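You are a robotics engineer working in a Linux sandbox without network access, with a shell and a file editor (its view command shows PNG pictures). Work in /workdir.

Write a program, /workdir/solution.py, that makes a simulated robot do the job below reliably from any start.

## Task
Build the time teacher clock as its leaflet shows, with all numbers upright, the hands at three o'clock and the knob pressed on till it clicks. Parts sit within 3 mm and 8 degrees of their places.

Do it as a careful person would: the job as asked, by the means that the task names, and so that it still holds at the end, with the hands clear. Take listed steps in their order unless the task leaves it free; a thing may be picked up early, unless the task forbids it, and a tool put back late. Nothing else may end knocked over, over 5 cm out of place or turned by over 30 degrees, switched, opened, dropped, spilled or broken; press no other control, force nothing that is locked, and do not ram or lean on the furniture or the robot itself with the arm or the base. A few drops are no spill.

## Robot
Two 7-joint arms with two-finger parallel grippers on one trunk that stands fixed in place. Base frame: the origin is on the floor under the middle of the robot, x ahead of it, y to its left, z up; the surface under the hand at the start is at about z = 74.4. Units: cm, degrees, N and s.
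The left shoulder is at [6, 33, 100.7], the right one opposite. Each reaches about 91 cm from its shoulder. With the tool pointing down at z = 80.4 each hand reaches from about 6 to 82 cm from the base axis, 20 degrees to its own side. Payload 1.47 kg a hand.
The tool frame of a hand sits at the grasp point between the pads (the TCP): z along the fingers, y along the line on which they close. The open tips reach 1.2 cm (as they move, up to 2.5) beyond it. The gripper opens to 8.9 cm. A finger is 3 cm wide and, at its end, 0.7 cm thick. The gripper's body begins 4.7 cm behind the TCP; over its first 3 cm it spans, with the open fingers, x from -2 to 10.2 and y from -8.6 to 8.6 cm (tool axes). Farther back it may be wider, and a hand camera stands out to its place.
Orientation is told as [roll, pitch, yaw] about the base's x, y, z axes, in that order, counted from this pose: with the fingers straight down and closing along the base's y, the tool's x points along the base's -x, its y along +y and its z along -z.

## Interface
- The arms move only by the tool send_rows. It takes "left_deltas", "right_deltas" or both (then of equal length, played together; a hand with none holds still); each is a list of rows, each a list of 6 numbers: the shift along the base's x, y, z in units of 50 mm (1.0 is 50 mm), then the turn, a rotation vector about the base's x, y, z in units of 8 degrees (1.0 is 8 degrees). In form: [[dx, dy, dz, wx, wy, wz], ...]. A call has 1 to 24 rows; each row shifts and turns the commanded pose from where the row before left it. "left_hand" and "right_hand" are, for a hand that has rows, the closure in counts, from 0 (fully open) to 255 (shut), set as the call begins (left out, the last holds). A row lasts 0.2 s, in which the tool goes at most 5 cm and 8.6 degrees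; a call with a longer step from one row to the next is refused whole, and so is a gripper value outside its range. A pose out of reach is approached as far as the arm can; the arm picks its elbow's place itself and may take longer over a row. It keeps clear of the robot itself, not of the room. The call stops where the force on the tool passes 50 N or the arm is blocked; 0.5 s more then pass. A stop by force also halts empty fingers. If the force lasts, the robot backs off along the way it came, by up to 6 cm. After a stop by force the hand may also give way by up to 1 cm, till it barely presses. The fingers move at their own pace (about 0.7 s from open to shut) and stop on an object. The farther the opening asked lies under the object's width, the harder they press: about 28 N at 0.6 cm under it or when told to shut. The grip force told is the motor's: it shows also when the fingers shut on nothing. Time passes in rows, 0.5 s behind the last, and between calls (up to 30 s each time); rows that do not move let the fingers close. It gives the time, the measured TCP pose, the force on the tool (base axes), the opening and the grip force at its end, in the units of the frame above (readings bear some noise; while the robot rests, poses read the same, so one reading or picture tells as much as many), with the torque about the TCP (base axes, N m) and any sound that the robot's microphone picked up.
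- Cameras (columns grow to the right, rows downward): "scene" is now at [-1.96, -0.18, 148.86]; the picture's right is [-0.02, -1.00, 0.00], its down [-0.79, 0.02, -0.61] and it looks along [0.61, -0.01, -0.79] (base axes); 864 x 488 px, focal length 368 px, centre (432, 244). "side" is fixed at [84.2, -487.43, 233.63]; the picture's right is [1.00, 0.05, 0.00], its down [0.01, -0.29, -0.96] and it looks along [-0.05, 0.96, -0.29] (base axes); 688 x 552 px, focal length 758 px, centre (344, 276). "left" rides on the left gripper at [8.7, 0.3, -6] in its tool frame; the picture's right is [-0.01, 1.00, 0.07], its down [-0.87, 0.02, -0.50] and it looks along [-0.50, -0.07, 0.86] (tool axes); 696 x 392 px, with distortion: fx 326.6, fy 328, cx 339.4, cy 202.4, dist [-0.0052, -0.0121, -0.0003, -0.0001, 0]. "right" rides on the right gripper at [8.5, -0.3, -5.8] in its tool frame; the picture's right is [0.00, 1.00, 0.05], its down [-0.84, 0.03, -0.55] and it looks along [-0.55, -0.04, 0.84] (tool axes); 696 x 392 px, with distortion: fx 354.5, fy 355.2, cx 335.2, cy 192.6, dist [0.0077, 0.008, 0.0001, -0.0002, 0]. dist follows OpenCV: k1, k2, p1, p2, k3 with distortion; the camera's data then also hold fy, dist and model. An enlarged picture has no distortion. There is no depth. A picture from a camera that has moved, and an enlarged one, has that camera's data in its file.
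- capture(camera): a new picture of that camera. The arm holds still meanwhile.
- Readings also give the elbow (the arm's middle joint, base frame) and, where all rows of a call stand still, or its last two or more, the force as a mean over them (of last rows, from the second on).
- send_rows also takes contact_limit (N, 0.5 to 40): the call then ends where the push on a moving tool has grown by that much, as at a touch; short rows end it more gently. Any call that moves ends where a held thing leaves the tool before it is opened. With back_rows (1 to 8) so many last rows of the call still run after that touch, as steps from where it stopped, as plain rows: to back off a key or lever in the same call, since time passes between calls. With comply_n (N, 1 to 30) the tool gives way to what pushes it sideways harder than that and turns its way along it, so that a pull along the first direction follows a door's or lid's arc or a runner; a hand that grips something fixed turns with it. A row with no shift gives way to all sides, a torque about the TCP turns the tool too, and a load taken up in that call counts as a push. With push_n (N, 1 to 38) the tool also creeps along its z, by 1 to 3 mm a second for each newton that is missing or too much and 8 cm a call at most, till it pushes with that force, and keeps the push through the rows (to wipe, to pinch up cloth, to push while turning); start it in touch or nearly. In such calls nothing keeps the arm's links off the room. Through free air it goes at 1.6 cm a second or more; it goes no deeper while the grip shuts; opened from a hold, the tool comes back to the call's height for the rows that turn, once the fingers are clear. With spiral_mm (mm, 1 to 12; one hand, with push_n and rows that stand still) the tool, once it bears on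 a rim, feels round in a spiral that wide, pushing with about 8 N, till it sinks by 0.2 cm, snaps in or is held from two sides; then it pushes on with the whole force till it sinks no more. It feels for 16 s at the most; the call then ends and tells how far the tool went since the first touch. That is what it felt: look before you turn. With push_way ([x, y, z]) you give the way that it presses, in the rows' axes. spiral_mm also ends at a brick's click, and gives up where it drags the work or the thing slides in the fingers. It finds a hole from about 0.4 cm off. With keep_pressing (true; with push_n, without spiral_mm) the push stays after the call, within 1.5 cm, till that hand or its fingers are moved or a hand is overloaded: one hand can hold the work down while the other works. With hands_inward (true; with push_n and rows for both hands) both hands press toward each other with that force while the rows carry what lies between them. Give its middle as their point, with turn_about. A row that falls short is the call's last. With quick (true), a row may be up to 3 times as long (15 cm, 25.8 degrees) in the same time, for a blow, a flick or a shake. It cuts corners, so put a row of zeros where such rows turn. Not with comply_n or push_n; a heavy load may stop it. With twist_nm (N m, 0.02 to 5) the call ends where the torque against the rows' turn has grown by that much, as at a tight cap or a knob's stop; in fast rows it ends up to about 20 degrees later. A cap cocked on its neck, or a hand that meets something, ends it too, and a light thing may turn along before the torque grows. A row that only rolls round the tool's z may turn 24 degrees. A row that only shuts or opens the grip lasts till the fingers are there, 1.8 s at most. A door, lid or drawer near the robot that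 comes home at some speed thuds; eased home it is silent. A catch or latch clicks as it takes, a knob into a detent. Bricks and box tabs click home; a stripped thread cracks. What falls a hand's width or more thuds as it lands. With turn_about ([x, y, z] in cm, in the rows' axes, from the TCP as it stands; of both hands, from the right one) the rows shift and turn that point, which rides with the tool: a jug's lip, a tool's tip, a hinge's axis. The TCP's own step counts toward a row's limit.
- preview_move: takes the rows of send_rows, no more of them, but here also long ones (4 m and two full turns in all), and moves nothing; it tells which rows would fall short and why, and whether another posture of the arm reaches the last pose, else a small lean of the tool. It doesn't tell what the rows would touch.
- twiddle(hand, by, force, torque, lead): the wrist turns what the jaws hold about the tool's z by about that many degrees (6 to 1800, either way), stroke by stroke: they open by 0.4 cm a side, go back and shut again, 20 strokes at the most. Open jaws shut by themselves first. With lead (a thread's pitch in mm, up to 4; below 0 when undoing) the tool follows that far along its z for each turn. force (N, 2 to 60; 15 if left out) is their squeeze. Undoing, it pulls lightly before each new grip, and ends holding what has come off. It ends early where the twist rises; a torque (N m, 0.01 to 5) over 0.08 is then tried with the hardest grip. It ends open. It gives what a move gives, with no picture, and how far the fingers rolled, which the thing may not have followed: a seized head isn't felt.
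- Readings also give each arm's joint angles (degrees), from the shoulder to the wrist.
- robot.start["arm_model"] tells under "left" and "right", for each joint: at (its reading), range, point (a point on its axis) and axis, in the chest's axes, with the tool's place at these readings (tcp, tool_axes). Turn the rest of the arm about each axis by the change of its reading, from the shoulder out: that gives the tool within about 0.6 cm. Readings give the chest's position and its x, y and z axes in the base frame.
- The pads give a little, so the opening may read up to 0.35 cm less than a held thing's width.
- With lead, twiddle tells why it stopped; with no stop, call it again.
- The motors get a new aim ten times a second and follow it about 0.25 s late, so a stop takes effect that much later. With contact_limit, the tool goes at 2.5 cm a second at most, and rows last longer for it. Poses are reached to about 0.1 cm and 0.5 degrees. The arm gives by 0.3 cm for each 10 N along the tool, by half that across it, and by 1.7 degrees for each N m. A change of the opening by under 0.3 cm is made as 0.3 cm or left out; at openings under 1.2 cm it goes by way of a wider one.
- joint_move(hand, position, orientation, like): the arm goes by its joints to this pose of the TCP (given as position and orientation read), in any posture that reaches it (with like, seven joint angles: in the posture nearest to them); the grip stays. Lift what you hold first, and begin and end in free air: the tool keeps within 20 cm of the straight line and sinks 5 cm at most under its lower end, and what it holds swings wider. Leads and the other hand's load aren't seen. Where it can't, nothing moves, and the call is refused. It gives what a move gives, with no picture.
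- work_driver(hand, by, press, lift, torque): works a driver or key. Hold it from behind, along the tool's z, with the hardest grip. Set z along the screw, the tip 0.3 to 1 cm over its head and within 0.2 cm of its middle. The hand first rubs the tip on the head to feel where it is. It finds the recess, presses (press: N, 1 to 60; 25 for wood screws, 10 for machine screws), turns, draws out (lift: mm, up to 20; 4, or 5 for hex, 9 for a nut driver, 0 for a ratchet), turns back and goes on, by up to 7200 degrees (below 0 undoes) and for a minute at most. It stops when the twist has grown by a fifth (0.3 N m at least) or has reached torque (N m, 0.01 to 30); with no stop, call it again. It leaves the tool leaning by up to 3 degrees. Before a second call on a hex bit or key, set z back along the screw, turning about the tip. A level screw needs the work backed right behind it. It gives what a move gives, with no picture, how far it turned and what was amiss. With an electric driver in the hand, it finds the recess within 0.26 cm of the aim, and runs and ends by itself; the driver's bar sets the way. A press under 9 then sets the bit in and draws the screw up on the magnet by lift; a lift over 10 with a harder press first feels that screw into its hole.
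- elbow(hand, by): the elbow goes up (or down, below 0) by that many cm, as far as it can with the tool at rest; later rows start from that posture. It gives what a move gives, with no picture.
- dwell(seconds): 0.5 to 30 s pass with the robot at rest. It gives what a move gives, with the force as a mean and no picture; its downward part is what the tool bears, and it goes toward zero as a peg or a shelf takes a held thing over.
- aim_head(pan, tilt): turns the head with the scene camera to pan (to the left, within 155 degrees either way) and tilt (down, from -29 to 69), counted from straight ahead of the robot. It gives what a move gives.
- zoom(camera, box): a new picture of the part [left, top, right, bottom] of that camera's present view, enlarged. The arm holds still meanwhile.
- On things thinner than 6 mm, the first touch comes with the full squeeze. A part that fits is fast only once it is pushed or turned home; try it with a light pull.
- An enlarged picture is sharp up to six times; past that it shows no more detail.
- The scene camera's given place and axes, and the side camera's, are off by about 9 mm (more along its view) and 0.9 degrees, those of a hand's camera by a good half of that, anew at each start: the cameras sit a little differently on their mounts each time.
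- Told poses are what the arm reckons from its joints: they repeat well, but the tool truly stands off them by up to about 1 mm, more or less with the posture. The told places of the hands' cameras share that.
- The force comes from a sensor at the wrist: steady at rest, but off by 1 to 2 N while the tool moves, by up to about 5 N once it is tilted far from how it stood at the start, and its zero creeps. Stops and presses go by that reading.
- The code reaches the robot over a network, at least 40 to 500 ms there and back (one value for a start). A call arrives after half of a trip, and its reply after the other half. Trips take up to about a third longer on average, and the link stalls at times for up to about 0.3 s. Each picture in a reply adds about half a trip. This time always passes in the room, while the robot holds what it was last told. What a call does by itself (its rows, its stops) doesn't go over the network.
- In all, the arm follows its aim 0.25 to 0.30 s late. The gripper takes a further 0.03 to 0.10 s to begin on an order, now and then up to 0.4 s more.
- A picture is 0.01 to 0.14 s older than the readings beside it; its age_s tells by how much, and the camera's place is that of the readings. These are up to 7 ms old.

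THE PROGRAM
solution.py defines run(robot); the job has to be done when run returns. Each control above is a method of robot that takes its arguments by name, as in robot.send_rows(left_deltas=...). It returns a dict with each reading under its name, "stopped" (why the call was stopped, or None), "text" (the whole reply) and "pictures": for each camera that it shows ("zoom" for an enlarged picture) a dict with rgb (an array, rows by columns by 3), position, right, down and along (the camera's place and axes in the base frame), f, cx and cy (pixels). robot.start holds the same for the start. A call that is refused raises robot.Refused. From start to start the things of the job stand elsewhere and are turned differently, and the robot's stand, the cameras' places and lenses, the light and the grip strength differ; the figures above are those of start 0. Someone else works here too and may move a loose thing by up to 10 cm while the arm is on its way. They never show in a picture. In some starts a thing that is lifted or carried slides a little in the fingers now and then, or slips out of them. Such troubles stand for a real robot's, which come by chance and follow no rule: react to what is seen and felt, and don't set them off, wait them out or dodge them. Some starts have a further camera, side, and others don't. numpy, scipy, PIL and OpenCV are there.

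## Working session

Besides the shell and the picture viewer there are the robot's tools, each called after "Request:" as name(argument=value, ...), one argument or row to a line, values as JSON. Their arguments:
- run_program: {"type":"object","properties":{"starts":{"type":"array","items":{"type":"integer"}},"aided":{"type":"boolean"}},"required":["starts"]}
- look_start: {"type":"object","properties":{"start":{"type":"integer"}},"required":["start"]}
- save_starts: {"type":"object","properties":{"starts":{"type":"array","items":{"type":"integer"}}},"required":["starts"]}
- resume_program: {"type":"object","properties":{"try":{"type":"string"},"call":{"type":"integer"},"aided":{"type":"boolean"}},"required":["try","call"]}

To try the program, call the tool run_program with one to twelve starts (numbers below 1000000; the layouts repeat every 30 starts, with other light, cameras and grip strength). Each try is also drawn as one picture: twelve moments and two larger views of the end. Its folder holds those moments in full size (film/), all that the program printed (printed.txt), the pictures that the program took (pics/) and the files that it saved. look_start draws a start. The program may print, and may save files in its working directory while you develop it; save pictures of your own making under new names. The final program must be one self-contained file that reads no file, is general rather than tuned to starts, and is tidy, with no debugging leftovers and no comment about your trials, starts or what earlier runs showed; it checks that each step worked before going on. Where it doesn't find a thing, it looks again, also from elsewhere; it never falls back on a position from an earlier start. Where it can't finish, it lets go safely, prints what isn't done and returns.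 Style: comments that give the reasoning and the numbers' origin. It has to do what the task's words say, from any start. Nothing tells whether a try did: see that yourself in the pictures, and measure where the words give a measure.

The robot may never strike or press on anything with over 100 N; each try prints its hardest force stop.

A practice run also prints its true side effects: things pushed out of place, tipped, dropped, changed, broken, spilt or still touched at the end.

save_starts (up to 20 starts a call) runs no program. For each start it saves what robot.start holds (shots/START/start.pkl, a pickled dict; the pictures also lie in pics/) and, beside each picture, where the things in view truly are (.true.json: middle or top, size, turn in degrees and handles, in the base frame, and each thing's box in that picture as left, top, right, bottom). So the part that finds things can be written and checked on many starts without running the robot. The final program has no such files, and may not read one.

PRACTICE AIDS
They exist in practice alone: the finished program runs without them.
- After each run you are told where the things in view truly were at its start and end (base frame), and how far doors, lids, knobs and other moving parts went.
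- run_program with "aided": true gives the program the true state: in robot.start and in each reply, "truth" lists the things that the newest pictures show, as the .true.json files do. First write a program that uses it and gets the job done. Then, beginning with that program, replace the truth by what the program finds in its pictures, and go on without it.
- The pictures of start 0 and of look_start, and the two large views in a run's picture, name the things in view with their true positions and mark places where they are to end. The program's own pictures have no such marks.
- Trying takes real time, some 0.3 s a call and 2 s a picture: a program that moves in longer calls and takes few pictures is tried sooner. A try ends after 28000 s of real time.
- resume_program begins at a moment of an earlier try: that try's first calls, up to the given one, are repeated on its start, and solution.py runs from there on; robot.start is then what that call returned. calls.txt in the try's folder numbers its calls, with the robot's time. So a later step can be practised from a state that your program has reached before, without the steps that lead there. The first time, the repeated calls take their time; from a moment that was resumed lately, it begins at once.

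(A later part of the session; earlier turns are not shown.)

```bash
cd /workdir; sed -n '520,$p' src/70*.py; cat src/90*; cat src/60*
```

```text
            self.press_knob()
        else:
            return False
        return True

    def build(self):
        """Works until a fresh look finds nothing left to do. After a trouble it looks anew."""
        setbacks, calibrated = collections.Counter(), False
        while True:
            try:
                self.clear_away()
                if not calibrated:
                    self.first_look(sum(setbacks.values()))
                    calibrated = True
                self.check_face()
                self.survey()
                if not self.next_step():
                    return self.clear_away()
                self.table.shake = 0.0
                while self.next_step():
                    pass
                trouble = Trouble("the parts do not stay in their places")
            except Trouble as caught:
                trouble = caught
                trace("TROUBLE", trouble)  #DBG
            stage = len(self.table.fitted) if calibrated else -1
            setbacks[stage] += 1
            if setbacks[stage] > 6:
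                raise trouble
            if calibrated:
                self.table.shake = 0.7 * (setbacks[stage] - 1)


def run(robot):
    builder = Builder(robot)
    try:
        builder.build()
        print("The clock is built: all parts are seen in their places and the knob has clicked.")
    except Trouble as trouble:
        fitted = builder.table.fitted if builder.table else {}
        left = [part.name for part in PARTS if part not in fitted]
        print(f"Not finished: {trouble}. Not in place: {', '.join(left) or 'nothing'}. "
              f"The knob has {'' if builder.clicked() else 'not '}clicked.")
        try:
            builder.clear_away()
        except Trouble as hindrance:
            print(f"The arms are not clear: {hindrance}.")
# --------------------------------------------------------------------------
# Planning: which arm holds a part how, and by which way it goes
# --------------------------------------------------------------------------

CARRY_HEIGHT = FACE_THICKNESS + PIN_HEIGHT + 1.2    # of a part over the table: clear of the pin
PICK_PLAY, RELEASE_PLAY = 1.0, 0.6                  # how much wider than a part the jaws open
# Fingers that point down reach 72 cm from the shoulder; leaning out by 45 degrees, 87 cm.
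# Leaning back by more than 15 degrees would bring the camera down among the parts.
LEANS, WIDE_LEANS = (0, 8, -8, 15, -15, 22, 30, 37, 45), (-15, 0, 15, 30, 45, 57)


@dataclass
class Hold:
    arm: Arm
    part: Part
    width: float
    grip: np.ndarray        # the tool's pose in the part's frame
    cost: float
    exact: bool = True      # if not, the part may turn as the jaws close on it

    def firm(self):
        """Whether the jaws press on something of the part's width; the pads give a little."""
        spare = self.arm.gap - self.width
        return self.arm.grips() and (-0.4 < spare < 0.25 or not self.exact)

    def landing(self, lean):
        """The part's pose, at this lean, when it or a fingertip meets the ground under it."""
        T = tool_pose((0, 0, 0), 0, lean) @ inverse(self.grip)
        hanging = np.vstack([apply(self.grip, finger_points(self.width)), self.part.corners])
        return pose(-np.r_[apply(T, self.part.middle)[:2], apply(T, hanging)[:, 2].min()]) @ T

    def righting(self):
        """The most nearly upright landing. A blade that points down gives the camera room."""
        return min((T for T in map(self.landing, (-50, -44, -30) + WIDE_LEANS)
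                    if apply(T @ self.grip, CAMERA_POINTS)[:, 2].min() > 0.7), key=tilt_of)


@dataclass
class Move:
    """A part goes in this hold to a seat, in the face's frame, or to a spot on the table."""
    cost: float
    hold: Hold
    seat: np.ndarray = None
    spot: np.ndarray = None

    def __lt__(self, other):
        return self.cost < other.cost


def pinching(point, facing, lean, width):
    """The tool's pose with the lowest edge of its pads at a point's height, on both sides of it.

    A leaning pad bears with its low corner. That corner moves in, right to the point at 45
    degrees, so that the patch of contact stays centred.
    """
    turned, edge = tool_pose((0, 0, 0), facing, lean), -np.sign(lean) * PAD_WIDTH / 2
    corner = point + heading(facing) * edge * (1 - abs(lean) / 45)
    return pose(corner - apply(turned, (edge, 0, tip_length(width)))) @ turned


def holds_of(part, arms, pinches):
    """All ways to pinch the upright part. The tool can only lean about its closing line."""
    # The fingertips stay just over the face, or the table, when the part is home.
    foot = {"block": POCKET_DEPTH + 0.3, "hand": 0.2, "knob": 0.55}[part.kind]
    holds = []
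    for pinch, side, lean in itertools.product(pinches, (90, -90), LEANS):
        grip = pinching(np.r_[pinch.centre, foot], pinch.angle + side, lean, pinch.width)
        cost = pinch.cost + (lean / 25 if lean > 0 else -lean / 12)
        holds += [Hold(arm, part, pinch.width, grip, cost + 0.1 * arm.parked) for arm in arms]
    return holds


def rough_holds(part, T, arms):
    """Ways to get hold of a part in any pose, along any level line.

    The best have contacts that face each other, on a narrow width, deep between the pads.
    """
    holds = []
    for facing in range(0, 360, 10):
        corners = apply(spin(-facing) @ T, part.solids[0].corners)
        width, line = np.ptp(corners[:, 1]), corners[:, 1]
        contacts = corners[line < line.min() + 0.15], corners[line > line.max() - 0.15]
        first = np.maximum(contacts[0].min(0), contacts[1].min(0))
        last = np.minimum(contacts[0].max(0), contacts[1].max(0))
        skew = norm(np.maximum(first - last, 0)[[0, 2]]) / width
        for lean, aside, deep in itertools.product(WIDE_LEANS, (0, -0.8, 0.8), (0.9, 0.4)):
            point = apply(spin(facing), (first + last) / 2 + (aside, 0, -deep))
            point[2] = max(point[2], corners[:, 2].min() + 0.25)
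            if aside == 0 or abs(lean) < 20:
                grip = inverse(T) @ pinching(point, facing, lean, width)
                cost = 4 * min(skew, 0.5) + 0.7 * width + abs(aside) - 2 * deep + abs(lean) / 60
                holds += [Hold(arm, part, width, grip, cost, exact=False) for arm in arms]
    return holds


class Table:
    """What is known to lie where."""

    def __init__(self, room, face):
        self.room, self.face = room, face
        self.loose, self.fitted = {}, {}    # poses in the base frame, and in the face's frame
        # After a failure the costs are shaken, so that the same hold is not tried again and again.
        self.shake, self.dice = 0.0, np.random.default_rng(0)

    def places(self):
        return {**self.loose, **{part: self.face @ seat for part, seat in self.fitted.items()}}

    def forget(self, part):
        self.loose.pop(part, None)
        self.fitted.pop(part, None)

    def unclaimed(self, part, off_face=False):
        """A test for points over the table that no other known part takes up."""
        taken = [(apply(T, solid.corners.mean(0)), 1.8) for other, T in self.places().items()
                 if other is not part for solid in other.solids]
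        taken += [(self.face[:3, 3], FACE_RADIUS)] * off_face

        def test(points):
            free = [norm(points[:, :2] - middle[:2], axis=1) > radius for middle, radius in taken]
            return np.all(free + [self.room.margin(points) > 0.5], axis=0)

        return test

    def above(self, hold, T):
        """The tool's pose when it carries the part right over the pose T."""
        lowest = apply(T, hold.part.corners)[:, 2].min()
        return raised(T @ hold.grip, max(1.0, self.room.z + CARRY_HEIGHT - lowest))

    def room_to_spare(self, arm, tool, load=np.empty((0, 3))):
        """How far the arm and its load stay from the wall and the leaflet."""
        wrist, elbow = arm.links(tool)
        bare = np.vstack([box((-1.5, -3.3, 0), (1.5, 3.3, 2.5)), load])
        hand = apply(tool, np.vstack([GRIPPER[:, :3], bare]))
        points = np.vstack([np.linspace(wrist, elbow, 4), hand])
        radii = np.r_[[6] * 4, GRIPPER[:, 3], np.zeros(len(bare))]
        # The wall is only known by the table's edge, so it gets 2 cm more.
        room = np.minimum(distance(self.room.wall, points) - 2, distance(self.room.leaflet, points))
        return (room - radii).min()

    def crowding(self, points, part):
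        """0 where these points of the hand about a part have ample room; infinite with none."""
        bodies = [(self.face, PIN), (self.face, DIAL)]
        for other, T in self.places().items():
            if norm(T[:2, 3] - points[:, :2], axis=1).min() < 8:
                bodies += [(T, solid) for solid in other.solids if solid is not part.solids[0]]
        play = np.array([distance(solid.planes, apply(inverse(T), points)).min()
                         for T, solid in bodies])
        return np.inf if play.min() < 0.08 else 3 * np.maximum(0, 0.45 - play).sum()

    def effort(self, hold, T, opening):
        """How awkward it is to have a part at T in this hold; infinite if it cannot be done."""
        tool, above = T @ hold.grip, self.above(hold, T)
        strain = max(hold.arm.strain(tool), hold.arm.strain(above))
        if strain == np.inf:
            return np.inf
        spare = min(self.room_to_spare(hold.arm, tool), self.room_to_spare(hold.arm, above))
        if spare < max(0, 0.5 - self.shake):
            return np.inf
        points = apply(tool, np.vstack([finger_points(hold.width + opening), CAMERA_POINTS]))
        return strain + max(0, 2.5 - spare) / 2 + self.crowding(points, hold.part)

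    def usable(self, holds, T, opening):
        """The holds that work for a part at T as (cost, hold), the best first."""
        rated = [(hold.cost + self.effort(hold, T, opening) + self.shake * self.dice.random(), hold)
                 for hold in holds]
        return sorted([entry for entry in rated if entry[0] < np.inf], key=lambda entry: entry[0])

    def route(self, arm, joints, goal, load):
        """Poses by which joint moves lead from these joint angles to the goal, or None.

        The joints turn evenly, so the tool swings in an arc. Where that comes near the room, or
        takes a load past the table's edge, the hand first draws back toward the robot. Where the
        arc sags or soars, it is split in the middle.
        """
        ends = (arm.chain(joints)[0], goal)
        least = min(2.2, *(self.room_to_spare(arm, T, load) for T in ends)) - 0.3
        hanging = np.vstack([finger_points(4), load])
        draws = [[(0, [])], [(0, [])]]
        for options, T in zip(draws, ends):
            ways = (bearing(arm.shoulder * (1, 0.75, 1) - T[:3, 3]), 180 - 15 * np.sign(T[1, 3]))
            for (rank, way), by in itertools.product(enumerate(ways), (8, 16, 24)):
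                drawn = pose(by * heading(way)) @ T
                if arm.strain(drawn) < np.inf and self.room_to_spare(arm, drawn, load) > least:
                    options.append((by + rank, [drawn]))
        for out, back in sorted(itertools.product(*draws), key=lambda two: two[0][0] + two[1][0]):
            path, ahead, first = [], out[1] + back[1] + [goal], joints
            while len(path + ahead) < 9:
                last = arm.posture(ahead[0])
                swing = np.array([arm.chain(q)[0] for q in np.linspace(first, last, 21)])
                lows = np.array([apply(T, hanging)[:, 2].min() for T in swing])
                floor = min(lows[0], lows[-1], self.room.z + CARRY_HEIGHT + 1)
                if lows.min() < floor - 0.3 or lows.max() > max(lows[0], lows[-1]) + 3:
                    ahead.insert(0, raised(swing[10], (lows[0] + lows[-1]) / 2 + 0.7 - lows[10]))
                    continue
                inside = self.room.margin(swing[:, :3, 3])
                if (min(self.room_to_spare(arm, T, load) for T in swing) < least
                        or len(load) and inside.min() < min(2, inside[0] - 1)):
                    break
                path, first = path + [ahead.pop(0)], last
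                if not ahead:
                    return path
        return None

    def free_spots(self, part, arm):
        """Places with room for the part and the fingers, as (cost, place), the handiest first."""
        spots = level_grid((52, 0, self.room.z), 48, 3).reshape(-1, 3)
        room = np.minimum(self.room.margin(spots),
                          norm(spots[:, :2] - self.face[:2, 3], axis=1) - FACE_RADIUS)
        for other, T in self.loose.items():
            if other is not part:
                corners = apply(T, other.corners)[:, :2]
                room = np.minimum(room, norm(spots[:, None, :2] - corners, axis=2).min(1))
        room -= max(part.radius + 1.5, 4.5)
        span = norm(spots[:, :2] - arm.shoulder[:2], axis=1)
        costs = (norm(spots - self.loose[part][:3, 3], axis=1) / 60 + np.maximum(2 - room, 0) / 5
                 + np.maximum(abs(span - 52) - 16, 0) / 4)
        return [(costs[i], spots[i]) for i in np.argsort(costs) if room[i] > 0]

    def plan(self, part, arms):
        """The next move toward a loose part's home: right there if one hold serves both ends."""
        holds, source = holds_of(part, arms, part.pinches), self.loose[part]
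        picks = self.usable(holds, source, PICK_PLAY) if tilt_of(source) < 1 else []
        if not picks:
            return self.rescue(part, arms)
        seats = [part.home @ spin(turn) for turn in (range(0, 360, 90) if part is KNOB else [0])]
        best = min(Move(cost + self.effort(hold, self.face @ seat, RELEASE_PLAY), hold, seat=seat)
                   for cost, hold in picks[:80] for seat in seats)
        if best.cost < np.inf:
            return best
        return self.stopover(part, picks, self.usable(holds, self.face @ part.home, RELEASE_PLAY))

    def stopover(self, part, picks, finishes):
        """A move to a pose on the table where one of the holds `finishes` can take the part."""
        if not finishes:
            raise Trouble(f"the {part.name}'s place is out of reach")
        source, best = self.loose[part], Move(np.inf, None)
        lying = pose(-np.r_[source[:2, 3], apply(source, part.corners)[:, 2].min()]) @ source
        for detour, spot in self.free_spots(part, finishes[0][1].arm):
            if picks[0][0] + finishes[0][0] + detour > best.cost - 0.3:
                break
            for turn in range(-180, 180, 30):
                T = pose(spot, (0, 0, turn)) @ lying
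                onward = min(cost + self.effort(hold, T, PICK_PLAY) for cost, hold in finishes[:6])
                for cost, hold in picks[:8] if onward < best.cost else ():
                    cost += onward + detour + abs(turn) / 900 + self.effort(hold, T, RELEASE_PLAY)
                    best = min(best, Move(cost, hold, spot=T))
        if best.hold is None:
            raise Trouble(f"there is no place to change the grip on the {part.name}")
        return best

    def rescue(self, part, arms):
        """A move that brings a fallen, far or hemmed-in part into the open, or else a neighbour.

        The tool changes its lean on the way, which turns the part up by as much as 72 degrees.
        Let go like that, a part that lay on its side tips onto its foot, and one that stood on
        its head onto its side. A clock hand is stood on its point, past upright, and tips over.
        """
        def apart(other):
            return norm(self.loose[other][:3, 3] - self.loose[part][:3, 3])

        for moved in sorted((p for p in self.loose if apart(p) < p.radius + 6), key=apart):
            source = self.loose[moved]
            holds = rough_holds(moved, source, arms)
            picks = self.usable(holds, source, PICK_PLAY)
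            if moved.kind == "hand" and tilt_of(source) > 150 and picks:
                flips = [hold for hold in holds if tilt_of(hold.righting()) < 81]
                if flips and not self.usable(flips, source, PICK_PLAY):
                    return self.stopover(moved, picks, [(0, hold) for hold in flips])
                picks = self.usable(flips, source, PICK_PLAY) or picks
            picks.sort(key=lambda pick: pick[0] + tilt_of(pick[1].righting()) / 8)
            for _, hold in picks[:12]:
                best = min(self.landings(hold), default=Move(np.inf, None))
                if best.cost < np.inf:
                    return best
        raise Trouble(f"the fingers cannot get at the {part.name}")

    def landings(self, hold):
        """Moves that set the part down on a free spot, as upright as this hold allows."""
        righted = hold.righting()
        for (detour, spot), roll in itertools.product(self.free_spots(hold.part, hold.arm)[:60],
                                                      (0, -45, 45, -90, 90, -135, 135)):
            T = pose(spot, (0, 0, bearing(spot - hold.arm.shoulder) + roll)) @ righted
            yield Move(detour + abs(roll) / 200 + self.effort(hold, T, PICK_PLAY), hold, spot=T)
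```

```bash
cd /workdir; cat src/10* src/20* src/22*; head -c 900 src/21*
```

```text
import collections
import itertools
from dataclasses import dataclass

import cv2
import numpy as np
from scipy.optimize import least_squares
from scipy.spatial import ConvexHull
from scipy.spatial.transform import Rotation


class Trouble(Exception):
    """A step did not work out; the caller looks at the table again."""


# --------------------------------------------------------------------------
# Geometry. Poses are 4x4 matrices; units are cm, degrees and N.
# --------------------------------------------------------------------------

def pose(shift=(0, 0, 0), turn=(0, 0, 0)):
    """The pose with this shift and this rotation vector."""
    T = np.eye(4)
    T[:3, :3] = cv2.Rodrigues(np.radians(np.array(turn, float)))[0]
    T[:3, 3] = shift
    return T


def spin(angle):
    return pose(turn=(0, 0, angle))


def raised(T, height):
    return pose((0, 0, height)) @ T


def apply(T, points):
    return np.asarray(points) @ T[:3, :3].T + T[:3, 3]


inverse = np.linalg.inv
norm = np.linalg.norm


def rotvec(R):
    return Rotation.from_matrix(R[:3, :3]).as_rotvec(degrees=True)


def bearing(vector):
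    return np.degrees(np.arctan2(vector[1], vector[0]))


def heading(angle):
    return np.array([np.cos(np.radians(angle)), np.sin(np.radians(angle)), 0.0])


def wrap(angle):
    return (angle + 180) % 360 - 180


def yaw_of(T):
    return bearing(T[:, 0])


def tilt_of(T):
    return np.degrees(np.arccos(np.clip(T[2, 2], -1, 1)))


def levelled(T):
    return pose(T[:3, 3], (0, 0, yaw_of(T)))


def unit(vectors):
    return vectors / np.maximum(norm(vectors, axis=-1, keepdims=True), 1e-9)


def regular(corners, radius, phase=0):
    return np.array([heading(phase + 360 * k / corners)[:2] for k in range(corners)]) * radius


def mirrored(*right_half):
    """A counter-clockwise outline from its right half, given from the bottom up."""
    return np.array(list(right_half) + [(-x, y) for x, y in right_half[::-1] if x], float)


def side_normals(outline):
    along = unit(np.roll(outline, -1, 0) - outline)
    return np.c_[along[:, 1], -along[:, 0]]


def grown(outline, by):
    after = side_normals(outline)
    before = np.roll(after, 1, 0)
    return outline + by * (after + before) / (1 + (after * before).sum(1, keepdims=True))


def at_height(outline, z):
    return np.c_[outline, np.full(len(outline), z)]


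def beads(a, b, step):
    """Evenly spaced points on the line from a to b."""
    count = max(1, int(round(norm(b - a) / step)))
    return a + np.outer((np.arange(count) + 0.5) / count, b - a)


def box(low, high):
    return np.array(list(itertools.product(*zip(low, high))), float)


def planes_of(points):
    """The faces of the points' convex hull, as rows of outward normal and offset."""
    return np.unique(ConvexHull(points).equations.round(4), axis=0)


def distance(planes, points):
    """How far points lie outside a convex body; near its edges this errs on the safe side."""
    return (points @ planes[:, :3].T + planes[:, 3]).max(-1)


def change(a, b):
    """The shift and the turn, in base axes, that take the pose a to b."""
    return np.r_[b[:3, 3] - a[:3, 3], rotvec(b[:3, :3] @ a[:3, :3].T)]


def between(a, b, step):
    """Poses after a and up to b, at most `step` cm and 7.5 degrees (under a row's limit) apart."""
    shift, turn = change(a, b).reshape(2, 3)
    count = max(1, int(np.ceil(max(norm(shift) / step, norm(turn) / 7.5))))
    return [pose(a[:3, 3] + share * shift, share * turn) @ pose(-a[:3, 3]) @ a
            for share in np.arange(1, count + 1) / count]


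# --------------------------------------------------------------------------
# The toy. Its sizes were measured in rectified close-ups of the hand cameras.
# The face's frame lies on its top, at the pin: x to the 3, y to the 12.
# A part's frame lies under its middle (a hand's: under its bore), with y up
# the numeral or along the blade.
# --------------------------------------------------------------------------

FACE_RADIUS, FACE_THICKNESS = 12.8, 2.0
POCKET_CIRCLE, POCKET_DEPTH = 9.8, 0.8
PIN_RADIUS, PIN_HEIGHT = 0.4, 3.2
TICK_CIRCLE = 7.15                                  # where all ticks end
HOUR_TICK, MINUTE_TICK = (0.95, 0.16), (0.45, 0.06)  # length, width
BLOCK_HEIGHT, KNOB_HEIGHT, HUB_HEIGHT, HUB_RADIUS = 2.2, 1.9, 1.0, 1.2
LEAFLET_WIDTH, LEAFLET_HEIGHT, LEAFLET_LEAN = 42.0, 29.7, 27    # an A3 sheet, leaning back

# The numerals' outlines in 0.1 mm, with the ink on the left; "/" parts the loops.


class Solid:
    """A convex piece of a part, given as level rings of (outline, height)."""

    def __init__(self, *rings):
        self.corners = np.vstack([at_height(*ring) for ring in rings])
        self.top = rings[-1][0]
        self.planes = planes_of(self.corners)
        hull = ConvexHull(self.corners)
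        rows = []
        for i, neighbours in enumerate(hull.neighbors):
            for j in neighbours[neighbours > i]:
                first, second = hull.equations[[i, j], :3]
                a, b = self.corners[np.intersect1d(hull.simplices[i], hull.simplices[j])]
                if first @ second < 0.9999 and norm(b - a) > 0.22:
                    rows += [(p, unit(b - a), first, second) for p in beads(a, b, 0.12)]
        self.edges = np.array(rows)

    def silhouette(self, eye):
        """Point, tangent and outward direction of the edges that outline it for this eye.

        The varnish mirrors the table where a side is seen at a glancing angle. Such a side
        may not show the paint, so the edges on both of its borders are given.
        """
        point, tangent, first, second = self.edges.transpose(1, 0, 2)
        sight = unit(eye - point)
        a, b = (first * sight).sum(1), (second * sight).sum(1)
        seen = (a * b < 0) | ((a - 0.3) * (b - 0.3) < 0)
        outward = np.cross(tangent, sight)
        away = np.where((a < b)[:, None], first, second)
        outward *= np.sign((outward * away).sum(1, keepdims=True))
        return np.stack([point, tangent, outward], 1)[seen]


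class Shape:
    """What something looks like: convex solids in one paint, with level loops of marks."""

    def __init__(self, kind, paint, solids, marks=()):
        self.kind, self.paint = kind, np.array(paint, np.float32)
        self.solids, self.marks = solids, marks
        self.corners = np.vstack([solid.corners for solid in solids])
        heights = solids[0].corners[:, 2]
        self.middle = np.r_[solids[0].top.mean(0), (heights.min() + heights.max()) / 2]
        self.radius = norm((self.corners - self.middle)[:, :2], axis=1).max()
        self.mark_edges = np.array([
            (p, unit(b - a), np.cross((0, 0, 1), unit(b - a)))
            for loop in marks for a, b in zip(loop, np.roll(loop, -1, 0))
            for p in beads(a, b, 0.1)]).reshape(-1, 3, 3)

    def marks_show(self, T, eye):
        """Whether the marks face an eye. The knob has its bore below; all others are on top."""
        if not self.marks:
            return False
        sight = unit(apply(inverse(T), eye) - self.marks[0][0])
        return sight[2] * (-1 if self.kind == "knob" else 1) > 0.25


class Part(Shape):
    """A part, with where it belongs, how jaws can hold it and what shows of it once it is home."""

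    def __init__(self, name, kind, paint, solids, marks, home, pinches, visible=None):
        super().__init__(kind, paint, solids, marks)
        self.name, self.home, self.pinches, self.visible = name, home, pinches, visible or self
        # The turns that leave it standing, stand it on its head, or lay it on a side.
        sides = side_normals(solids[0].top) if kind == "block" else [(1, 0), (-1, 0)]
        self.rests = [np.eye(4), pose(turn=(0, 180, 0))]
        self.rests += [pose(turn=(-90 * y, 90 * x, 0)) for x, y in sides]


@dataclass
class Pinch:
    """A level line across a part on which the jaws can close."""
    angle: float        # of the line, in the part's frame
    centre: np.ndarray  # midway between the two contacts
    width: float
    cost: float         # grows as the contacts give less hold against turning


def pinches_of(outline):
    """A jaw lies on a side; the other must bear opposite that side, or the prism twists."""
    found = []
    for a, b, normal in zip(outline, np.roll(outline, -1, 0), side_normals(outline)):
        along, depth = unit(b - a), outline @ normal
        opposite = outline[depth < depth.min() + 0.06] @ along
        first, last = max(opposite.min(), a @ along), min(opposite.max(), b @ along)
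        middle = (first + last) / 2
        lever = min(middle - a @ along, b @ along - middle)
        angle = bearing(normal) % 180
        if lever > 0.27 and all(abs(wrap(2 * (angle - p.angle))) > 6 for p in found):
            centre = middle * along + (depth.max() + depth.min()) / 2 * normal
            cost = (0.6 if last - first < 0.2 else 0) + 2 * max(0, 0.8 - lever)
            found.append(Pinch(angle, centre, np.ptp(depth), cost))
    return found


def block(hour, paint, outline):
    narrow = grown(outline, -0.1)       # both ends have a 1 mm chamfer
    upper = (outline, BLOCK_HEIGHT - 0.1), (narrow, BLOCK_HEIGHT)
    numeral = [at_height(np.array([pair.split(",") for pair in loop.split()], float) / 100,
                         BLOCK_HEIGHT) for loop in NUMERALS[hour].split("/")]
    return Part(f"number {hour} block", "block", paint,
                [Solid((narrow, 0), (outline, 0.1), *upper)], numeral,
                home=pose(POCKET_CIRCLE * heading(90 - 30 * hour) - (0, 0, POCKET_DEPTH)),
                pinches=pinches_of(outline),
                visible=Shape("block", paint, [Solid((outline, POCKET_DEPTH), *upper)], numeral))


def clock_hand(name, paint, length, level, hour):
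    outline = mirrored((0.55, 1.0), (0.75, length - 1.4), (0, length))
    hub, blade = Solid((HUB, 0), (HUB, HUB_HEIGHT)), Solid((outline, 0), (outline, 0.5))
    # Turned by more than 20 degrees, a 3 cm wide jaw on the hub would meet the blade.
    pinches = [Pinch(angle, np.zeros(2), 2 * HUB_RADIUS, abs(angle) / 20) for angle in (0, -12, 12)]
    part = Part(name, "hand", paint, [hub, blade], [at_height(BORE, HUB_HEIGHT)],
                home=pose((0, 0, level * HUB_HEIGHT), (0, 0, -30 * hour)), pinches=pinches,
                visible=Shape("hand", paint, [blade]))
    part.by_the_blade = Pinch(0, np.array([0, length - 1.4]), 1.5, 0)
    return part


def centre_knob(paint):
    cap = Solid((HUB, 0), (HUB, 1.45), (grown(HUB, -0.2), KNOB_HEIGHT))
    pinches = [Pinch(angle, np.zeros(2), 2 * HUB_RADIUS, 0) for angle in range(0, 180, 15)]
    return Part("centre knob", "knob", paint, [cap], [at_height(BORE, 0)],
                home=pose((0, 0, 2 * HUB_HEIGHT)), pinches=pinches)


HUB, BORE = regular(28, HUB_RADIUS), regular(24, 0.45)[::-1]
RED, BLUE, GREEN, YELLOW = (190, 57, 52), (60, 95, 175), (70, 135, 77), (225, 200, 55)
BLOCKS = [
    block(1, (222, 129, 58), mirrored((1.4, -1.2), (1.7, -0.7), (0.3, 1.7))),
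    block(2, BLUE, mirrored((1.35, -1.35), (1.35, 1.35))),
    block(3, GREEN, regular(5, 1.75, 90)),
    block(4, (225, 152, 179), regular(12, (1.85, 1.25), 15)),
    block(5, (113, 75, 155), regular(4, (1.6, 1.9))),
    block(6, RED, regular(6, 1.7)),
    block(7, (56, 137, 145), mirrored((1.7, -1.2), (1.0, 1.2))),
    block(8, YELLOW, regular(8, 1.65, 22.5)),
    block(9, (127, 89, 67), mirrored((1.05, -1.65), (1.05, 1.65))),
    block(10, GREEN, mirrored((1.6, -1.25), (1.6, -0.05), (1.22, 0.85), (0.5, 1.25))),
    block(11, BLUE, np.array([(-1.75, -1.2), (1.0, -1.2), (1.75, 1.2), (-1.0, 1.2)])),
    block(12, RED, mirrored((0, -1.8), (1.45, -0.6), (1.45, 1.4))),
]
# Three o'clock: the short hand lies lowest and points at the 3, the long one at the 12.
HANDS = [clock_hand("short hand", RED, 4.6, 0, 3), clock_hand("long hand", BLUE, 6.8, 1, 0)]
KNOB = centre_knob(YELLOW)
PARTS = BLOCKS + HANDS + [KNOB]         # in the order of the leaflet's steps 2 to 8
DIAL = Solid((regular(48, FACE_RADIUS), -FACE_THICKNESS), (regular(48, FACE_RADIUS), 0))
PIN = Solid((regular(8, PIN_RADIUS), 0), (regular(8, PIN_RADIUS), PIN_HEIGHT))


NUMERALS = {
    1: "-14,79 -50,56 -53,51 -52,30 -17,51 -15,50 -15,-54 -20,-56 -53,-56 -54,-79 53,-80 "
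       "53,-56 18,-55 18,78 13,80",
    2: "-30,74 -39,67 -48,56 -54,34 -23,32 -14,49 0,54 10,53 16,48 20,40 20,31 10,13 -29,-22 "
       "-48,-44 -56,-58 -55,-79 55,-80 55,-53 -17,-53 -10,-43 33,-6 47,12 52,25 53,39 46,61 "
       "32,73 13,79 -12,79",
    3: "-8,80 -25,76 -39,67 -50,52 -53,38 -23,35 -18,48 -4,55 7,55 16,49 20,38 18,25 6,16 "
       "-15,14 -16,-9 8,-13 17,-17 23,-26 22,-42 14,-52 -1,-54 -16,-49 -25,-32 -54,-34 -56,-37 "
       "-50,-56 -37,-70 -14,-79 14,-79 38,-71 48,-61 54,-50 56,-30 52,-16 42,-5 22,3 37,9 "
       "46,18 51,30 52,44 47,60 35,72 16,79",
    4: "10,45 10,-23 -34,-24 / 6,80 -62,-23 -62,-46 -61,-48 10,-48 11,-79 39,-80 41,-79 41,-48 "
       "61,-47 62,-34 62,-25 41,-23 41,78 40,80",
    5: "-46,80 -52,-9 -22,-9 -9,0 8,0 16,-5 21,-11 24,-28 20,-43 8,-
```

```bash
cd /workdir; cat src/30* src/40*
```

```text
# --------------------------------------------------------------------------
# Seeing the parts
# --------------------------------------------------------------------------

class View:
    """A picture without distortion, and the pose of the camera that took it."""

    def __init__(self, rgb, focal, centre, camera):
        self.rgb, self.focal, self.centre, self.camera = rgb, focal, centre, camera

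    @classmethod
    def of(cls, picture):
        camera = pose(picture["position"])
        axes = np.c_[picture["right"], picture["down"], picture["along"]]
        camera[:3, :3] = Rotation.from_matrix(axes).as_matrix()
        centre = np.array([picture["cx"], picture["cy"]]) - 0.5     # as a pixel's index
        return cls(picture["rgb"], picture["f"], centre, camera)

    @property
    def eye(self):
        return self.camera[:3, 3]

    @property
    def size(self):
        return np.array(self.rgb.shape[1::-1])

    def seen_from(self, camera):
        return View(self.rgb, self.focal, self.centre, camera)

    def project(self, points):
        local = (points - self.eye) @ self.camera[:3, :3]
        return self.focal * local[..., :2] / np.maximum(local[..., 2:], 0.5) + self.centre

    def on_level(self, pixels, z):
        """Where the sight lines through these pixels meet the level plane at z."""
        flat = (np.asarray(pixels) - self.centre) / self.focal
        rays = flat @ self.camera[:3, :2].T + self.camera[:3, 2]
        return self.eye + rays * (z - self.eye[2]) / np.minimum(rays[..., 2:], -0.05)

    def shows(self, points, margin=0):
        pixels = self.project(points)
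        return ((pixels >= margin) & (pixels <= self.size - 1 - margin)).all(-1)

    def pixels_per_cm(self, point):
        return self.focal / max((point - self.eye) @ self.camera[:3, 2], 1.0)

    def around(self, point, radius, detail):
        """The part of the view about a point, with at most `detail` pixels per cm."""
        scale = self.pixels_per_cm(point)
        reach = 1.3 * radius * scale        # things stretch toward a wide lens's rim
        low = np.clip(self.project(point) - reach, 0, self.size - 40).astype(int)
        high = np.clip(self.project(point) + reach, low + 40, self.size).astype(int)
        shrink = min(1.0, detail / scale)
        rgb = cv2.resize(self.rgb[low[1]:high[1], low[0]:high[0]].astype(np.float32), None,
                         fx=shrink, fy=shrink, interpolation=cv2.INTER_AREA)
        return View(rgb, self.focal * shrink, (self.centre - low + 0.5) * shrink - 0.5, self.camera)

    def fill(self, loops, convex=False):
        """The share of each pixel that these loops of points cover."""
        mask = np.zeros(4 * self.size[::-1], np.uint8)
        shapes = [np.round(self.project(loop) * 4 + 1.5).astype(np.int32) for loop in loops]
        for group in [[cv2.convexHull(shape)] for shape in shapes] if convex else [shapes]:
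            cv2.fillPoly(mask, group, 255)
        return cv2.resize(mask, self.size, interpolation=cv2.INTER_AREA) / np.float32(255)


def sample(image, pixels):
    return cv2.remap(image, np.asarray(pixels, np.float32), None, cv2.INTER_LINEAR,
                     borderMode=cv2.BORDER_REPLICATE)


def blur(image, sigma):
    return cv2.GaussianBlur(np.asarray(image, np.float32), (0, 0), sigma)


def level_grid(centre, half, step):
    """Points of a level square; rows go along y and columns along x."""
    steps = np.arange(-round(half / step), round(half / step) + 1) * step
    x, y = np.meshgrid(steps, steps)
    return np.dstack([x, y, 0 * x]) + centre


def peaks(scores, least, apart, most):
    """Row and column of the highest separate peaks."""
    scores, found = scores.copy(), []
    while len(found) < most and scores.max() > least:
        row, column = np.unravel_index(scores.argmax(), scores.shape)
        found.append((row, column))
        cv2.circle(scores, (int(column), int(row)), apart, least, -1)
    return found


def tint(rgb):
    """Colour without brightness, so shade does not count; the 10 calms the darks' grain."""
    lifted = np.asarray(rgb, np.float32) + 10
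    return lifted / lifted.sum(-1, keepdims=True) - np.float32(1 / 3)


def likeness(rgb, paint):
    """About 1 for this paint, 0 for grey, and less for other hues."""
    colour, wanted = tint(rgb), tint(paint)
    share = colour @ wanted / (wanted @ wanted)
    astray = norm(colour - share[..., None] * wanted, axis=-1) / norm(wanted)
    return np.maximum(np.minimum(share, 1.1) - astray, -0.1).astype(np.float32)


def correlation(a, b):
    if len(a) < 20:
        return 0.0
    a, b = a - a.mean(), b - b.mean()
    return float(a @ b / (norm(a) * norm(b) + 1e-9))


def paint_in(view, part, middle):
    """The part's paint as this camera shows it in this light."""
    patch = level_grid(middle + (0, 0, 0.5), 0.9, 0.1)
    colours = sample(view.rgb, view.project(patch)).reshape(-1, 3)
    alike = likeness(colours, part.paint)
    seen = np.median(colours[alike >= np.median(alike)], axis=0)
    return seen if likeness(seen, part.paint) > 0.2 else part.paint


class Edges:
    """The edges near a part in one view, to be compared with the part's model."""

    def __init__(self, view, part, middle, reach):
        self.view = view.around(middle, part.radius + 1 + reach, 70)
        self.part, self.scale = part, self.view.pixels_per_cm(middle)
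        self.smooth, paint = blur(self.view.rgb, 0.7), paint_in(self.view, part, middle)
        # The outline is an edge in tint; a numeral's is one in brightness. The ink is black on
        # yellow and white on the rest, and a bore is darker than what is around it.
        dark_marks = part.kind == "hand" or tuple(part.paint) == YELLOW
        self.unmarked = self.smooth.mean(2) / (paint.mean() if dark_marks else -90.0)
        self.layers = np.dstack([likeness(self.smooth, paint), self.unmarked]).astype(np.float32)

    def beads(self, T):
        """Points on the model's edges that this view should show, and the layer of each."""
        view, part = self.view, self.part
        edges = [solid.silhouette(apply(inverse(T), view.eye)) for solid in part.solids]
        if len(edges) == 2:             # where hub and blade overlap there is no outline
            for i, other in enumerate(part.solids[::-1]):
                cover = blur(view.fill([apply(T, other.corners)], True), 1)
                edges[i] = edges[i][sample(cover, view.project(apply(T, edges[i][:, :1])))[:, 0] < 0.1]
        marks = part.mark_edges if part.marks_show(T, view.eye) else part.mark_edges[:0]
        point, tangent, outward = np.vstack(edges + [marks]).transpose(1, 0, 2)
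        return point, tangent, outward, np.repeat([0, 1], [len(point) - len(marks), len(marks)])

    def offsets(self, T, span):
        """How many pixels each bead lies from the clearest edge within `span` across it."""
        view, (point, tangent, outward, layer) = self.view, self.beads(T)
        pixel, each = view.project(apply(T, point)), np.arange(len(point))
        across = unit(view.project(apply(T, point + 0.01 * tangent)) - pixel)[:, ::-1] * (1, -1)
        out = view.project(apply(T, point + 0.01 * outward)) - pixel
        across *= np.sign((across * out).sum(1, keepdims=True))
        steps = np.arange(-round(3 * span) - 3, round(3 * span) + 4) / 3
        lines, steps = pixel[:, None] + steps[:, None] * across[:, None], steps[3:-3]
        values, colours = sample(self.layers, lines)[each, :, layer], sample(self.smooth, lines)
        drop = values[:, :-6] - values[:, 6:]
        best = (drop * (1 - 0.4 * (steps / span) ** 2)).argmax(1)
        clear = np.clip(drop[each, best] / 0.08 - 0.3, 0, 1) * view.shows(apply(T, point), 2)
        # Blur carries a bright ground's tint into dark paint; the plain colours change in place.
        near = np.exp(-((steps - steps[best, None]) / 3) ** 2)
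        best = (norm(colours[:, :-6] - colours[:, 6:], axis=2) * near).argmax(1)
        return point, across, steps[best], clear, layer

    def pull(self, placed, x, reach):
        """Rows of how a bead moves with x, its offset, its weight and the span, all in cm."""
        span = max(2.5, max(0.06, reach) * self.scale)
        point, across, off, clear, _ = self.offsets(placed(x), span)
        pixels = [self.view.project(apply(placed(x + 0.001 * e), point)) for e in np.eye(7, 6)]
        slopes = ((pixels[:6] - pixels[6]) * across).sum(2).T / 0.001
        return np.c_[slopes, off, clear * self.scale, np.full(len(off), span)] / self.scale

    def agreement(self, T):
        """How well the outline agrees with the picture, and the marks, if they face this way."""
        view, part, near = self.view, self.part, max(1.5, 0.05 * self.scale)
        _, _, off, clear, layer = self.offsets(T, 2.5 * near)
        outline = float(np.mean((clear * (abs(off) <= near))[layer == 0]))
        if not part.marks_show(T, view.eye):
            return outline, None
        end = at_height(0.9 * part.solids[0].top, part.marks[0][0, 2])
        inside = view.fill([apply(T, end)]) > 0.99
        ink = blur(view.fill([apply(T, loop) for loop in part.marks]), 1.1)
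        return outline, max(0.0, correlation(ink[inside], -self.unmarked[inside]))


@dataclass
class Sighting:
    pose: np.ndarray
    score: float        # 0 to 1: how well outline and numeral agree with the picture

    def __lt__(self, other):
        return self.score < other.score


SURE = 0.6              # a wrong part or turn scores under 0.5, the right one about 0.9
# How far a fit may stray, as standard deviations of its shift and its turn.
LYING, TUMBLED = (3, 3, 0.01, 0.01, 0.01, 40), (3, 3, 0.5, 15, 15, 40)


def match(views, part, guess, slack=LYING, reach=0.5, facing=0):
    """Pulls the part's model onto its edges in the pictures, from up to `reach` cm off.

    `slack` counts along and about level axes whose x has the bearing `facing`.
    """
    middle = apply(guess, part.middle)
    pictures = [Edges(view, part, middle, reach) for view in views if view.shows(middle)]
    if not pictures:
        return Sighting(guess, 0.0)
    frame = pose(middle, (0, 0, facing))
    start = inverse(frame) @ guess

    def placed(x):
        return frame @ pose(x[:3], x[3:]) @ start

    x, slack = np.zeros(6), np.array(slack, float)
    for narrowing in (1, 0.7, 0.5, 0.3, 0.2, 0.1, 0.05):
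        rows = np.vstack([edges.pull(placed, x, reach * narrowing) for edges in pictures])
        slopes, (off, clear, span), step = rows[:, :6], rows[:, 6:].T, np.zeros(6)
        for tolerance in (span, span / 2, span / 3, span / 4):
            # Neighbouring beads err together, so each counts as good to 1 mm only.
            weight = clear / (1 + ((off - slopes @ step) / tolerance) ** 2) / 0.1 ** 2
            step = np.linalg.solve(slopes.T * weight @ slopes + np.diag(slack ** -2),
                                   slopes.T @ (weight * off) - x / slack ** 2)
        x += step
    outlines, marks = zip(*[edges.agreement(placed(x)) for edges in pictures])
    score, marks = np.mean(outlines), [mark for mark in marks if mark is not None]
    if part.kind == "block":    # without its numeral, a block is at best half known
        score = score ** 0.5 * max(marks) ** 2 if marks else score / 2
    elif part is KNOB and marks:    # only the bore tells the knob's ends apart
        score += (max(marks) - 0.6) / 2
    return Sighting(placed(x), score)


def patches(views, part, centre, radius, heights, allowed):
    """The middles of patches of the part's paint that are 2 to 3 cm wide, the clearest first."""
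    grids = np.array([level_grid(centre + (0, 0, height), radius, 0.2) for height in heights])
    spots = np.zeros(grids.shape[:3])
    for (level, grid), view in itertools.product(enumerate(grids), views):
        alike = likeness(blur(sample(view.rgb, view.project(grid)), 0.8), part.paint)
        spots[level] += (blur(alike, 3.5) - blur(alike, 12)) * view.shows(grid) / len(views)
    spots[spots > 0] *= allowed(grids[spots > 0])
    return [grids[spots[:, row, column].argmax(), row, column]
            for row, column in peaks(spots.max(0), 0.06, 12, 20)]


def turns_at(view, part, middle, rest):
    """The likeliest poses of a part that rests on one of its faces within 1.5 cm of a point."""
    small = view.around(middle, part.radius + 2, 9)
    alike = likeness(small.rgb, paint_in(view, part, middle))
    rim = max(2, min(round(1.5 * small.pixels_per_cm(middle)), small.size.min() // 4))
    alike = cv2.copyMakeBorder(alike, rim, rim, rim, rim, cv2.BORDER_REPLICATE)
    scores, poses = [], []
    for angle in range(0, 360, 9):
        T = pose(middle, (0, 0, angle)) @ rest @ pose(-part.middle)
        model = small.fill([apply(T, solid.corners) for solid in part.solids], True)
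        if part.marks_show(T, view.eye):
            model -= small.fill([apply(T, loop) for loop in part.marks])
        model -= blur(model, 4)         # only edges count, not what lies far around
        fit = cv2.matchTemplate(alike, model / (norm(model) + 1e-6), cv2.TM_CCORR)
        shift = np.array(np.unravel_index(fit.argmax(), fit.shape))[::-1] - rim
        scores.append(fit.max())
        poses.append(pose(small.on_level(small.project(middle) + shift, middle[2]) - middle) @ T)
    scores = np.array(scores)
    crest = (scores >= np.roll(scores, 1)) & (scores >= np.roll(scores, -1))
    return [poses[i] for i in np.argsort(-scores) if crest[i]][:4]


def find(view, part, centre, radius, allowed):
    """The best sighting of the part standing upright on the level of `centre`."""
    best = Sighting(pose(centre), 0.0)
    for middle in patches([view], part, centre, radius, [part.middle[2]], allowed):
        for guess in turns_at(view, part, middle, np.eye(4)):
            best = max(best, match([view], part, guess))
        if best.score > 0.8:
            break
    return right_way_round(view, part, best)


def right_way_round(view, part, seen):
    """An 8 looks almost the same upside down, so a block is tried both ways."""
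    if part.kind != "block" or seen.score < 0.4:
        return seen
    return max(match([view], part, seen.pose @ spin(turn), reach=0.2) for turn in (0, 180))


def any_way_up(views, part, middle):
    """The best sighting of a part that may lie on any face, or lean on something."""
    best = max(match(views, part, guess, TUMBLED)
               for rest in part.rests for guess in turns_at(views[0], part, middle, rest))
    # Outlines repeat around a part and from its other end, where the marks do not.
    twins = [pose(part.middle, (0, flip, 0)) @ pose(-part.middle, (0, 0, turn))
             for flip in (0, 180) for turn in range(0, 360, 15 if part.kind == "block" else 360)]
    return max(match(views, part, best.pose @ twin, TUMBLED) for twin in twins)


# --------------------------------------------------------------------------
# Seeing the clock face and the room
# --------------------------------------------------------------------------

def warmth(rgb):
    """Above 0 for wood and brick, below for the blue table top."""
    colour = tint(rgb)
    return colour[..., 0] - colour[..., 2]


def disc(radius):
    return cv2.getStructuringElement(cv2.MORPH_ELLIPSE, (2 * radius + 1,) * 2)


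def white_balance(view, face):
    """Channel gains that give the face's wood the colour that it has beside white paper."""
    middle = sample(view.rgb, view.project(level_grid(face[:3, 3], 4, 0.3)))
    wood = np.median(middle.reshape(-1, 3), axis=0) + 1
    return np.clip(np.array([1.17, 1.03, 0.8]) * wood.mean() / wood, 0.8, 1.25).astype(np.float32)


def wooden_disc(view, z):
    """The middle of the warm round patch that has the face's size, on the level z."""
    grid = level_grid((58, 0, z), 52, 0.4)
    warm = (warmth(sample(view.rgb, view.project(grid))) > 0.03) & view.shows(grid)
    radius = norm(level_grid(0, FACE_RADIUS + 3, 0.4), axis=2)
    ring = (radius > FACE_RADIUS) & (radius < FACE_RADIUS + 3)
    inside = radius < FACE_RADIUS
    fit = cv2.filter2D(warm.astype(np.float32), -1, inside / inside.sum() - ring / ring.sum())
    if fit.max() < 0.4:
        raise Trouble("the clock face is not in sight")
    return grid[np.unravel_index(fit.argmax(), fit.shape)]


def face_by_pockets(view, face, turns, fitted, reach):
    """The face's pose to about 2 mm, from its rim, its pockets and the parts in them."""
    step, half = 0.15, FACE_RADIUS + 1
    grid = level_grid(face[:3, 3], half + reach, step)
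    rgb, shown = blur(sample(view.rgb, view.project(grid)), 0.7), view.shows(grid)
    top = shown & (norm(grid - face[:3, 3], axis=2) < FACE_RADIUS) & (warmth(rgb) > 0.03)
    if top.sum() < 500:
        return face
    wood = np.median(rgb[top], axis=0)
    bare = np.clip(1.5 - norm(rgb - wood, axis=2) / (0.25 * norm(wood)), 0, 1)
    bare = ((bare - 0.5) * shown * (rgb.sum(2) > 0.25 * wood.sum())).astype(np.float32)
    blank = (norm(level_grid(0, half, step), axis=2) < FACE_RADIUS).astype(np.float32)
    stumps = [apply(part.home, part.visible.corners) for part in BLOCKS]
    shapes = [stump[stump[:, 2] < 0.1] for stump in stumps]
    shapes += [apply(seat, part.visible.corners) for part, seat in fitted.items()]
    best = (-np.inf, face)
    for turn in turns:
        T, model = face @ spin(turn), blank.copy()
        for shape in shapes:
            flat = view.on_level(view.project(apply(T, shape)), face[2, 3]) - face[:3, 3]
            cells = np.round(flat[:, :2] / step).astype(np.int32) + len(model) // 2
            cv2.fillConvexPoly(model, cv2.convexHull(cells), 0)
        fit = cv2.matchTemplate(bare, model, cv2.TM_CCORR)
        if fit.max() > best[0]:
            row, column = np.array(np.unravel_index(fit.argmax(), fit.shape)) - len(fit) // 2
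            best = (fit.max(), pose((column * step, row * step, 0)) @ T)
    return best[1]


def ticks_in(view, face):
    """The printed ticks that show within 3 mm of their places: face points and pixels."""
    shade = blur(np.log(view.rgb.sum(2, dtype=np.float32) + 10), 0.6)
    step, play, points, pixels = 0.025, 12, [], []
    for minute in range(60):
        length, width = MINUTE_TICK if minute % 5 else HOUR_TICK
        out, side = heading(6 * minute), heading(6 * minute + 90)
        middle = out * (TICK_CIRCLE - length / 2)
        cells = round((length / 2 + 0.2) / step) + play
        along, across = np.arange(-cells, cells + 1) * step, np.arange(-10 - play, 11 + play) * step
        patch = apply(face, middle + along[:, None] * out + across[:, None, None] * side)
        if not view.shows(patch[play:-play, play:-play]).all():
            continue
        bar = np.outer(np.clip((width / 2 - abs(across[play:-play])) / step + 0.5, 0, 1),
                       np.clip((length / 2 - abs(along[play:-play])) / step + 0.5, 0, 1))
        bar = blur(-bar, max(0.7, 0.7 / view.pixels_per_cm(patch[0, 0]) / step))
        fit = cv2.matchTemplate(sample(shade, view.project(patch)), bar, cv2.TM_CCOEFF_NORMED)
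        row, column = np.unravel_index(fit.argmax(), fit.shape)
        if fit.max() > 0.65 and 0 < min(row, column) and max(row, column) < 2 * play:
            shift = (out * (column - play + summit(*fit[row, column - 1:column + 2]))
                     + side * (row - play + summit(*fit[row - 1:row + 2, column])))
            points.append(middle)
            pixels.append(view.project(apply(face, middle + step * shift)))
    return np.reshape(points, (-1, 3)), np.reshape(pixels, (-1, 2))


def summit(before, top, after):
    """Where the parabola through three samples peaks, counted from the middle one."""
    return 0.5 * (before - after) / (before - 2 * top + after - 1e-9)


@dataclass
class TickFit:
    pose: np.ndarray
    points: np.ndarray
    pixels: np.ndarray


def face_by_ticks(view, guess, slack):
    """The face's pose to about 0.1 mm, with the ticks that agree; None if too few do."""
    face = guess
    for _ in range(3):
        points, pixels = ticks_in(view, face)
        if len(points) < 8:
            return None

        def misfit(x):
            seen = view.project(apply(guess @ pose(x[:3], x[3:]), points))
            return np.r_[np.arcsinh(3 * (seen - pixels)).ravel() / 3, x / slack]

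        x = least_squares(misfit, np.zeros(6)).x
        face = guess @ pose(x[:3], x[3:])
    near = max(0.8, 0.04 * view.pixels_per_cm(face[:3, 3]))
    good = norm(view.project(apply(face, points)) - pixels, axis=1) < near
    # Minute ticks alone would also agree with a face that is turned by a minute.
    hours = norm(points[good], axis=1) < TICK_CIRCLE - 0.35
    if good.sum() < max(8, 0.75 * len(points)) or hours.sum() < max(2, 0.12 * good.sum()):
        return None
    return TickFit(face, points[good], pixels[good])


class Room:
    """The table top, the wall along its left edge and the leaflet that leans behind it."""

    def __init__(self, view, face):
        self.z = face[2, 3] - FACE_THICKNESS
        self.top = self.table_top(view, face)
        # The wall is taken to rise from the longest side of the top that faces left.
        lengths = norm(np.roll(self.top, -1, 0) - self.top, axis=1)
        outward = side_normals(self.top)
        left = np.argmax(lengths * (outward[:, 1] > 0.85))
        wall = pose((*self.top[left], self.z), (0, 0, bearing(outward[left])))
        self.wall = planes_of(apply(wall, box((0, -200, -70), (20, 200, 150))))
        self.sheet = self.leaflet_corners(view, face)
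        self.leaflet = planes_of(np.vstack([self.sheet, self.sheet + (30, 0, 0)]))

    def table_top(self, view, face):
        """The outline of the patch that has the colour found around the face."""
        rgb = blur(view.rgb, 1)
        ring = face[:3, 3] + at_height(regular(90, FACE_RADIUS + 5), 0)
        table = np.median(sample(rgb, view.project(ring)[None])[0], axis=0)
        gain = rgb.sum(2) / table.sum()
        alike = (norm(tint(rgb) - tint(table), axis=2) < 0.035) & (gain > 0.55) & (gain < 1.4)
        mask = cv2.morphologyEx(alike.astype(np.uint8), cv2.MORPH_CLOSE, disc(2))   # plank seams
        mask = cv2.morphologyEx(mask, cv2.MORPH_OPEN, np.ones((3, 3), np.uint8))
        regions = cv2.findContours(mask, cv2.RETR_EXTERNAL, cv2.CHAIN_APPROX_SIMPLE)[0]
        edge = view.on_level(max(regions, key=cv2.contourArea)[:, 0], self.z)[:, :2]
        return edge[ConvexHull(edge).vertices]

    def leaflet_corners(self, view, face):
        """The place at which the sheet's white margin stands out most from what is around."""
        pale = blur(view.rgb.min(2), 0.7)
        sheet = mirrored((LEAFLET_WIDTH / 2, 0), (LEAFLET_WIDTH / 2, LEAFLET_HEIGHT))
        shares = np.linspace(0.05, 0.95, 10)[:, None, None]
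        rim = sheet + shares * (np.roll(sheet, -1, 0) - sheet)
        inner, outer = (at_height((rim + by * side_normals(sheet)).reshape(-1, 2), 0)
                        for by in (-0.5, 0.5))
        feet, best = level_grid((85, 0, self.z), 30, 0.5).reshape(-1, 1, 3), (-np.inf, None)
        for turn in range(-15, 16):
            T = spin(turn - 90) @ pose(turn=(90 - LEAFLET_LEAN, 0, 0))
            paper, beyond = (sample(pale, view.project(feet + apply(T, ring)))
                             for ring in (inner, outer))
            scores = np.clip(paper - beyond, -40, 40).mean(1)
            if scores.max() > best[0]:
                best = (scores.max(), feet[scores.argmax()] + apply(T, at_height(sheet, 0)))
        return best[1]

    def margin(self, points):
        """How far points lie inside the table's edge and in front of the leaflet."""
        outward = side_normals(self.top)
        inside = ((self.top * outward).sum(1) - points[..., :2] @ outward.T).min(-1)
        return np.minimum(inside, distance(self.leaflet, points))
```

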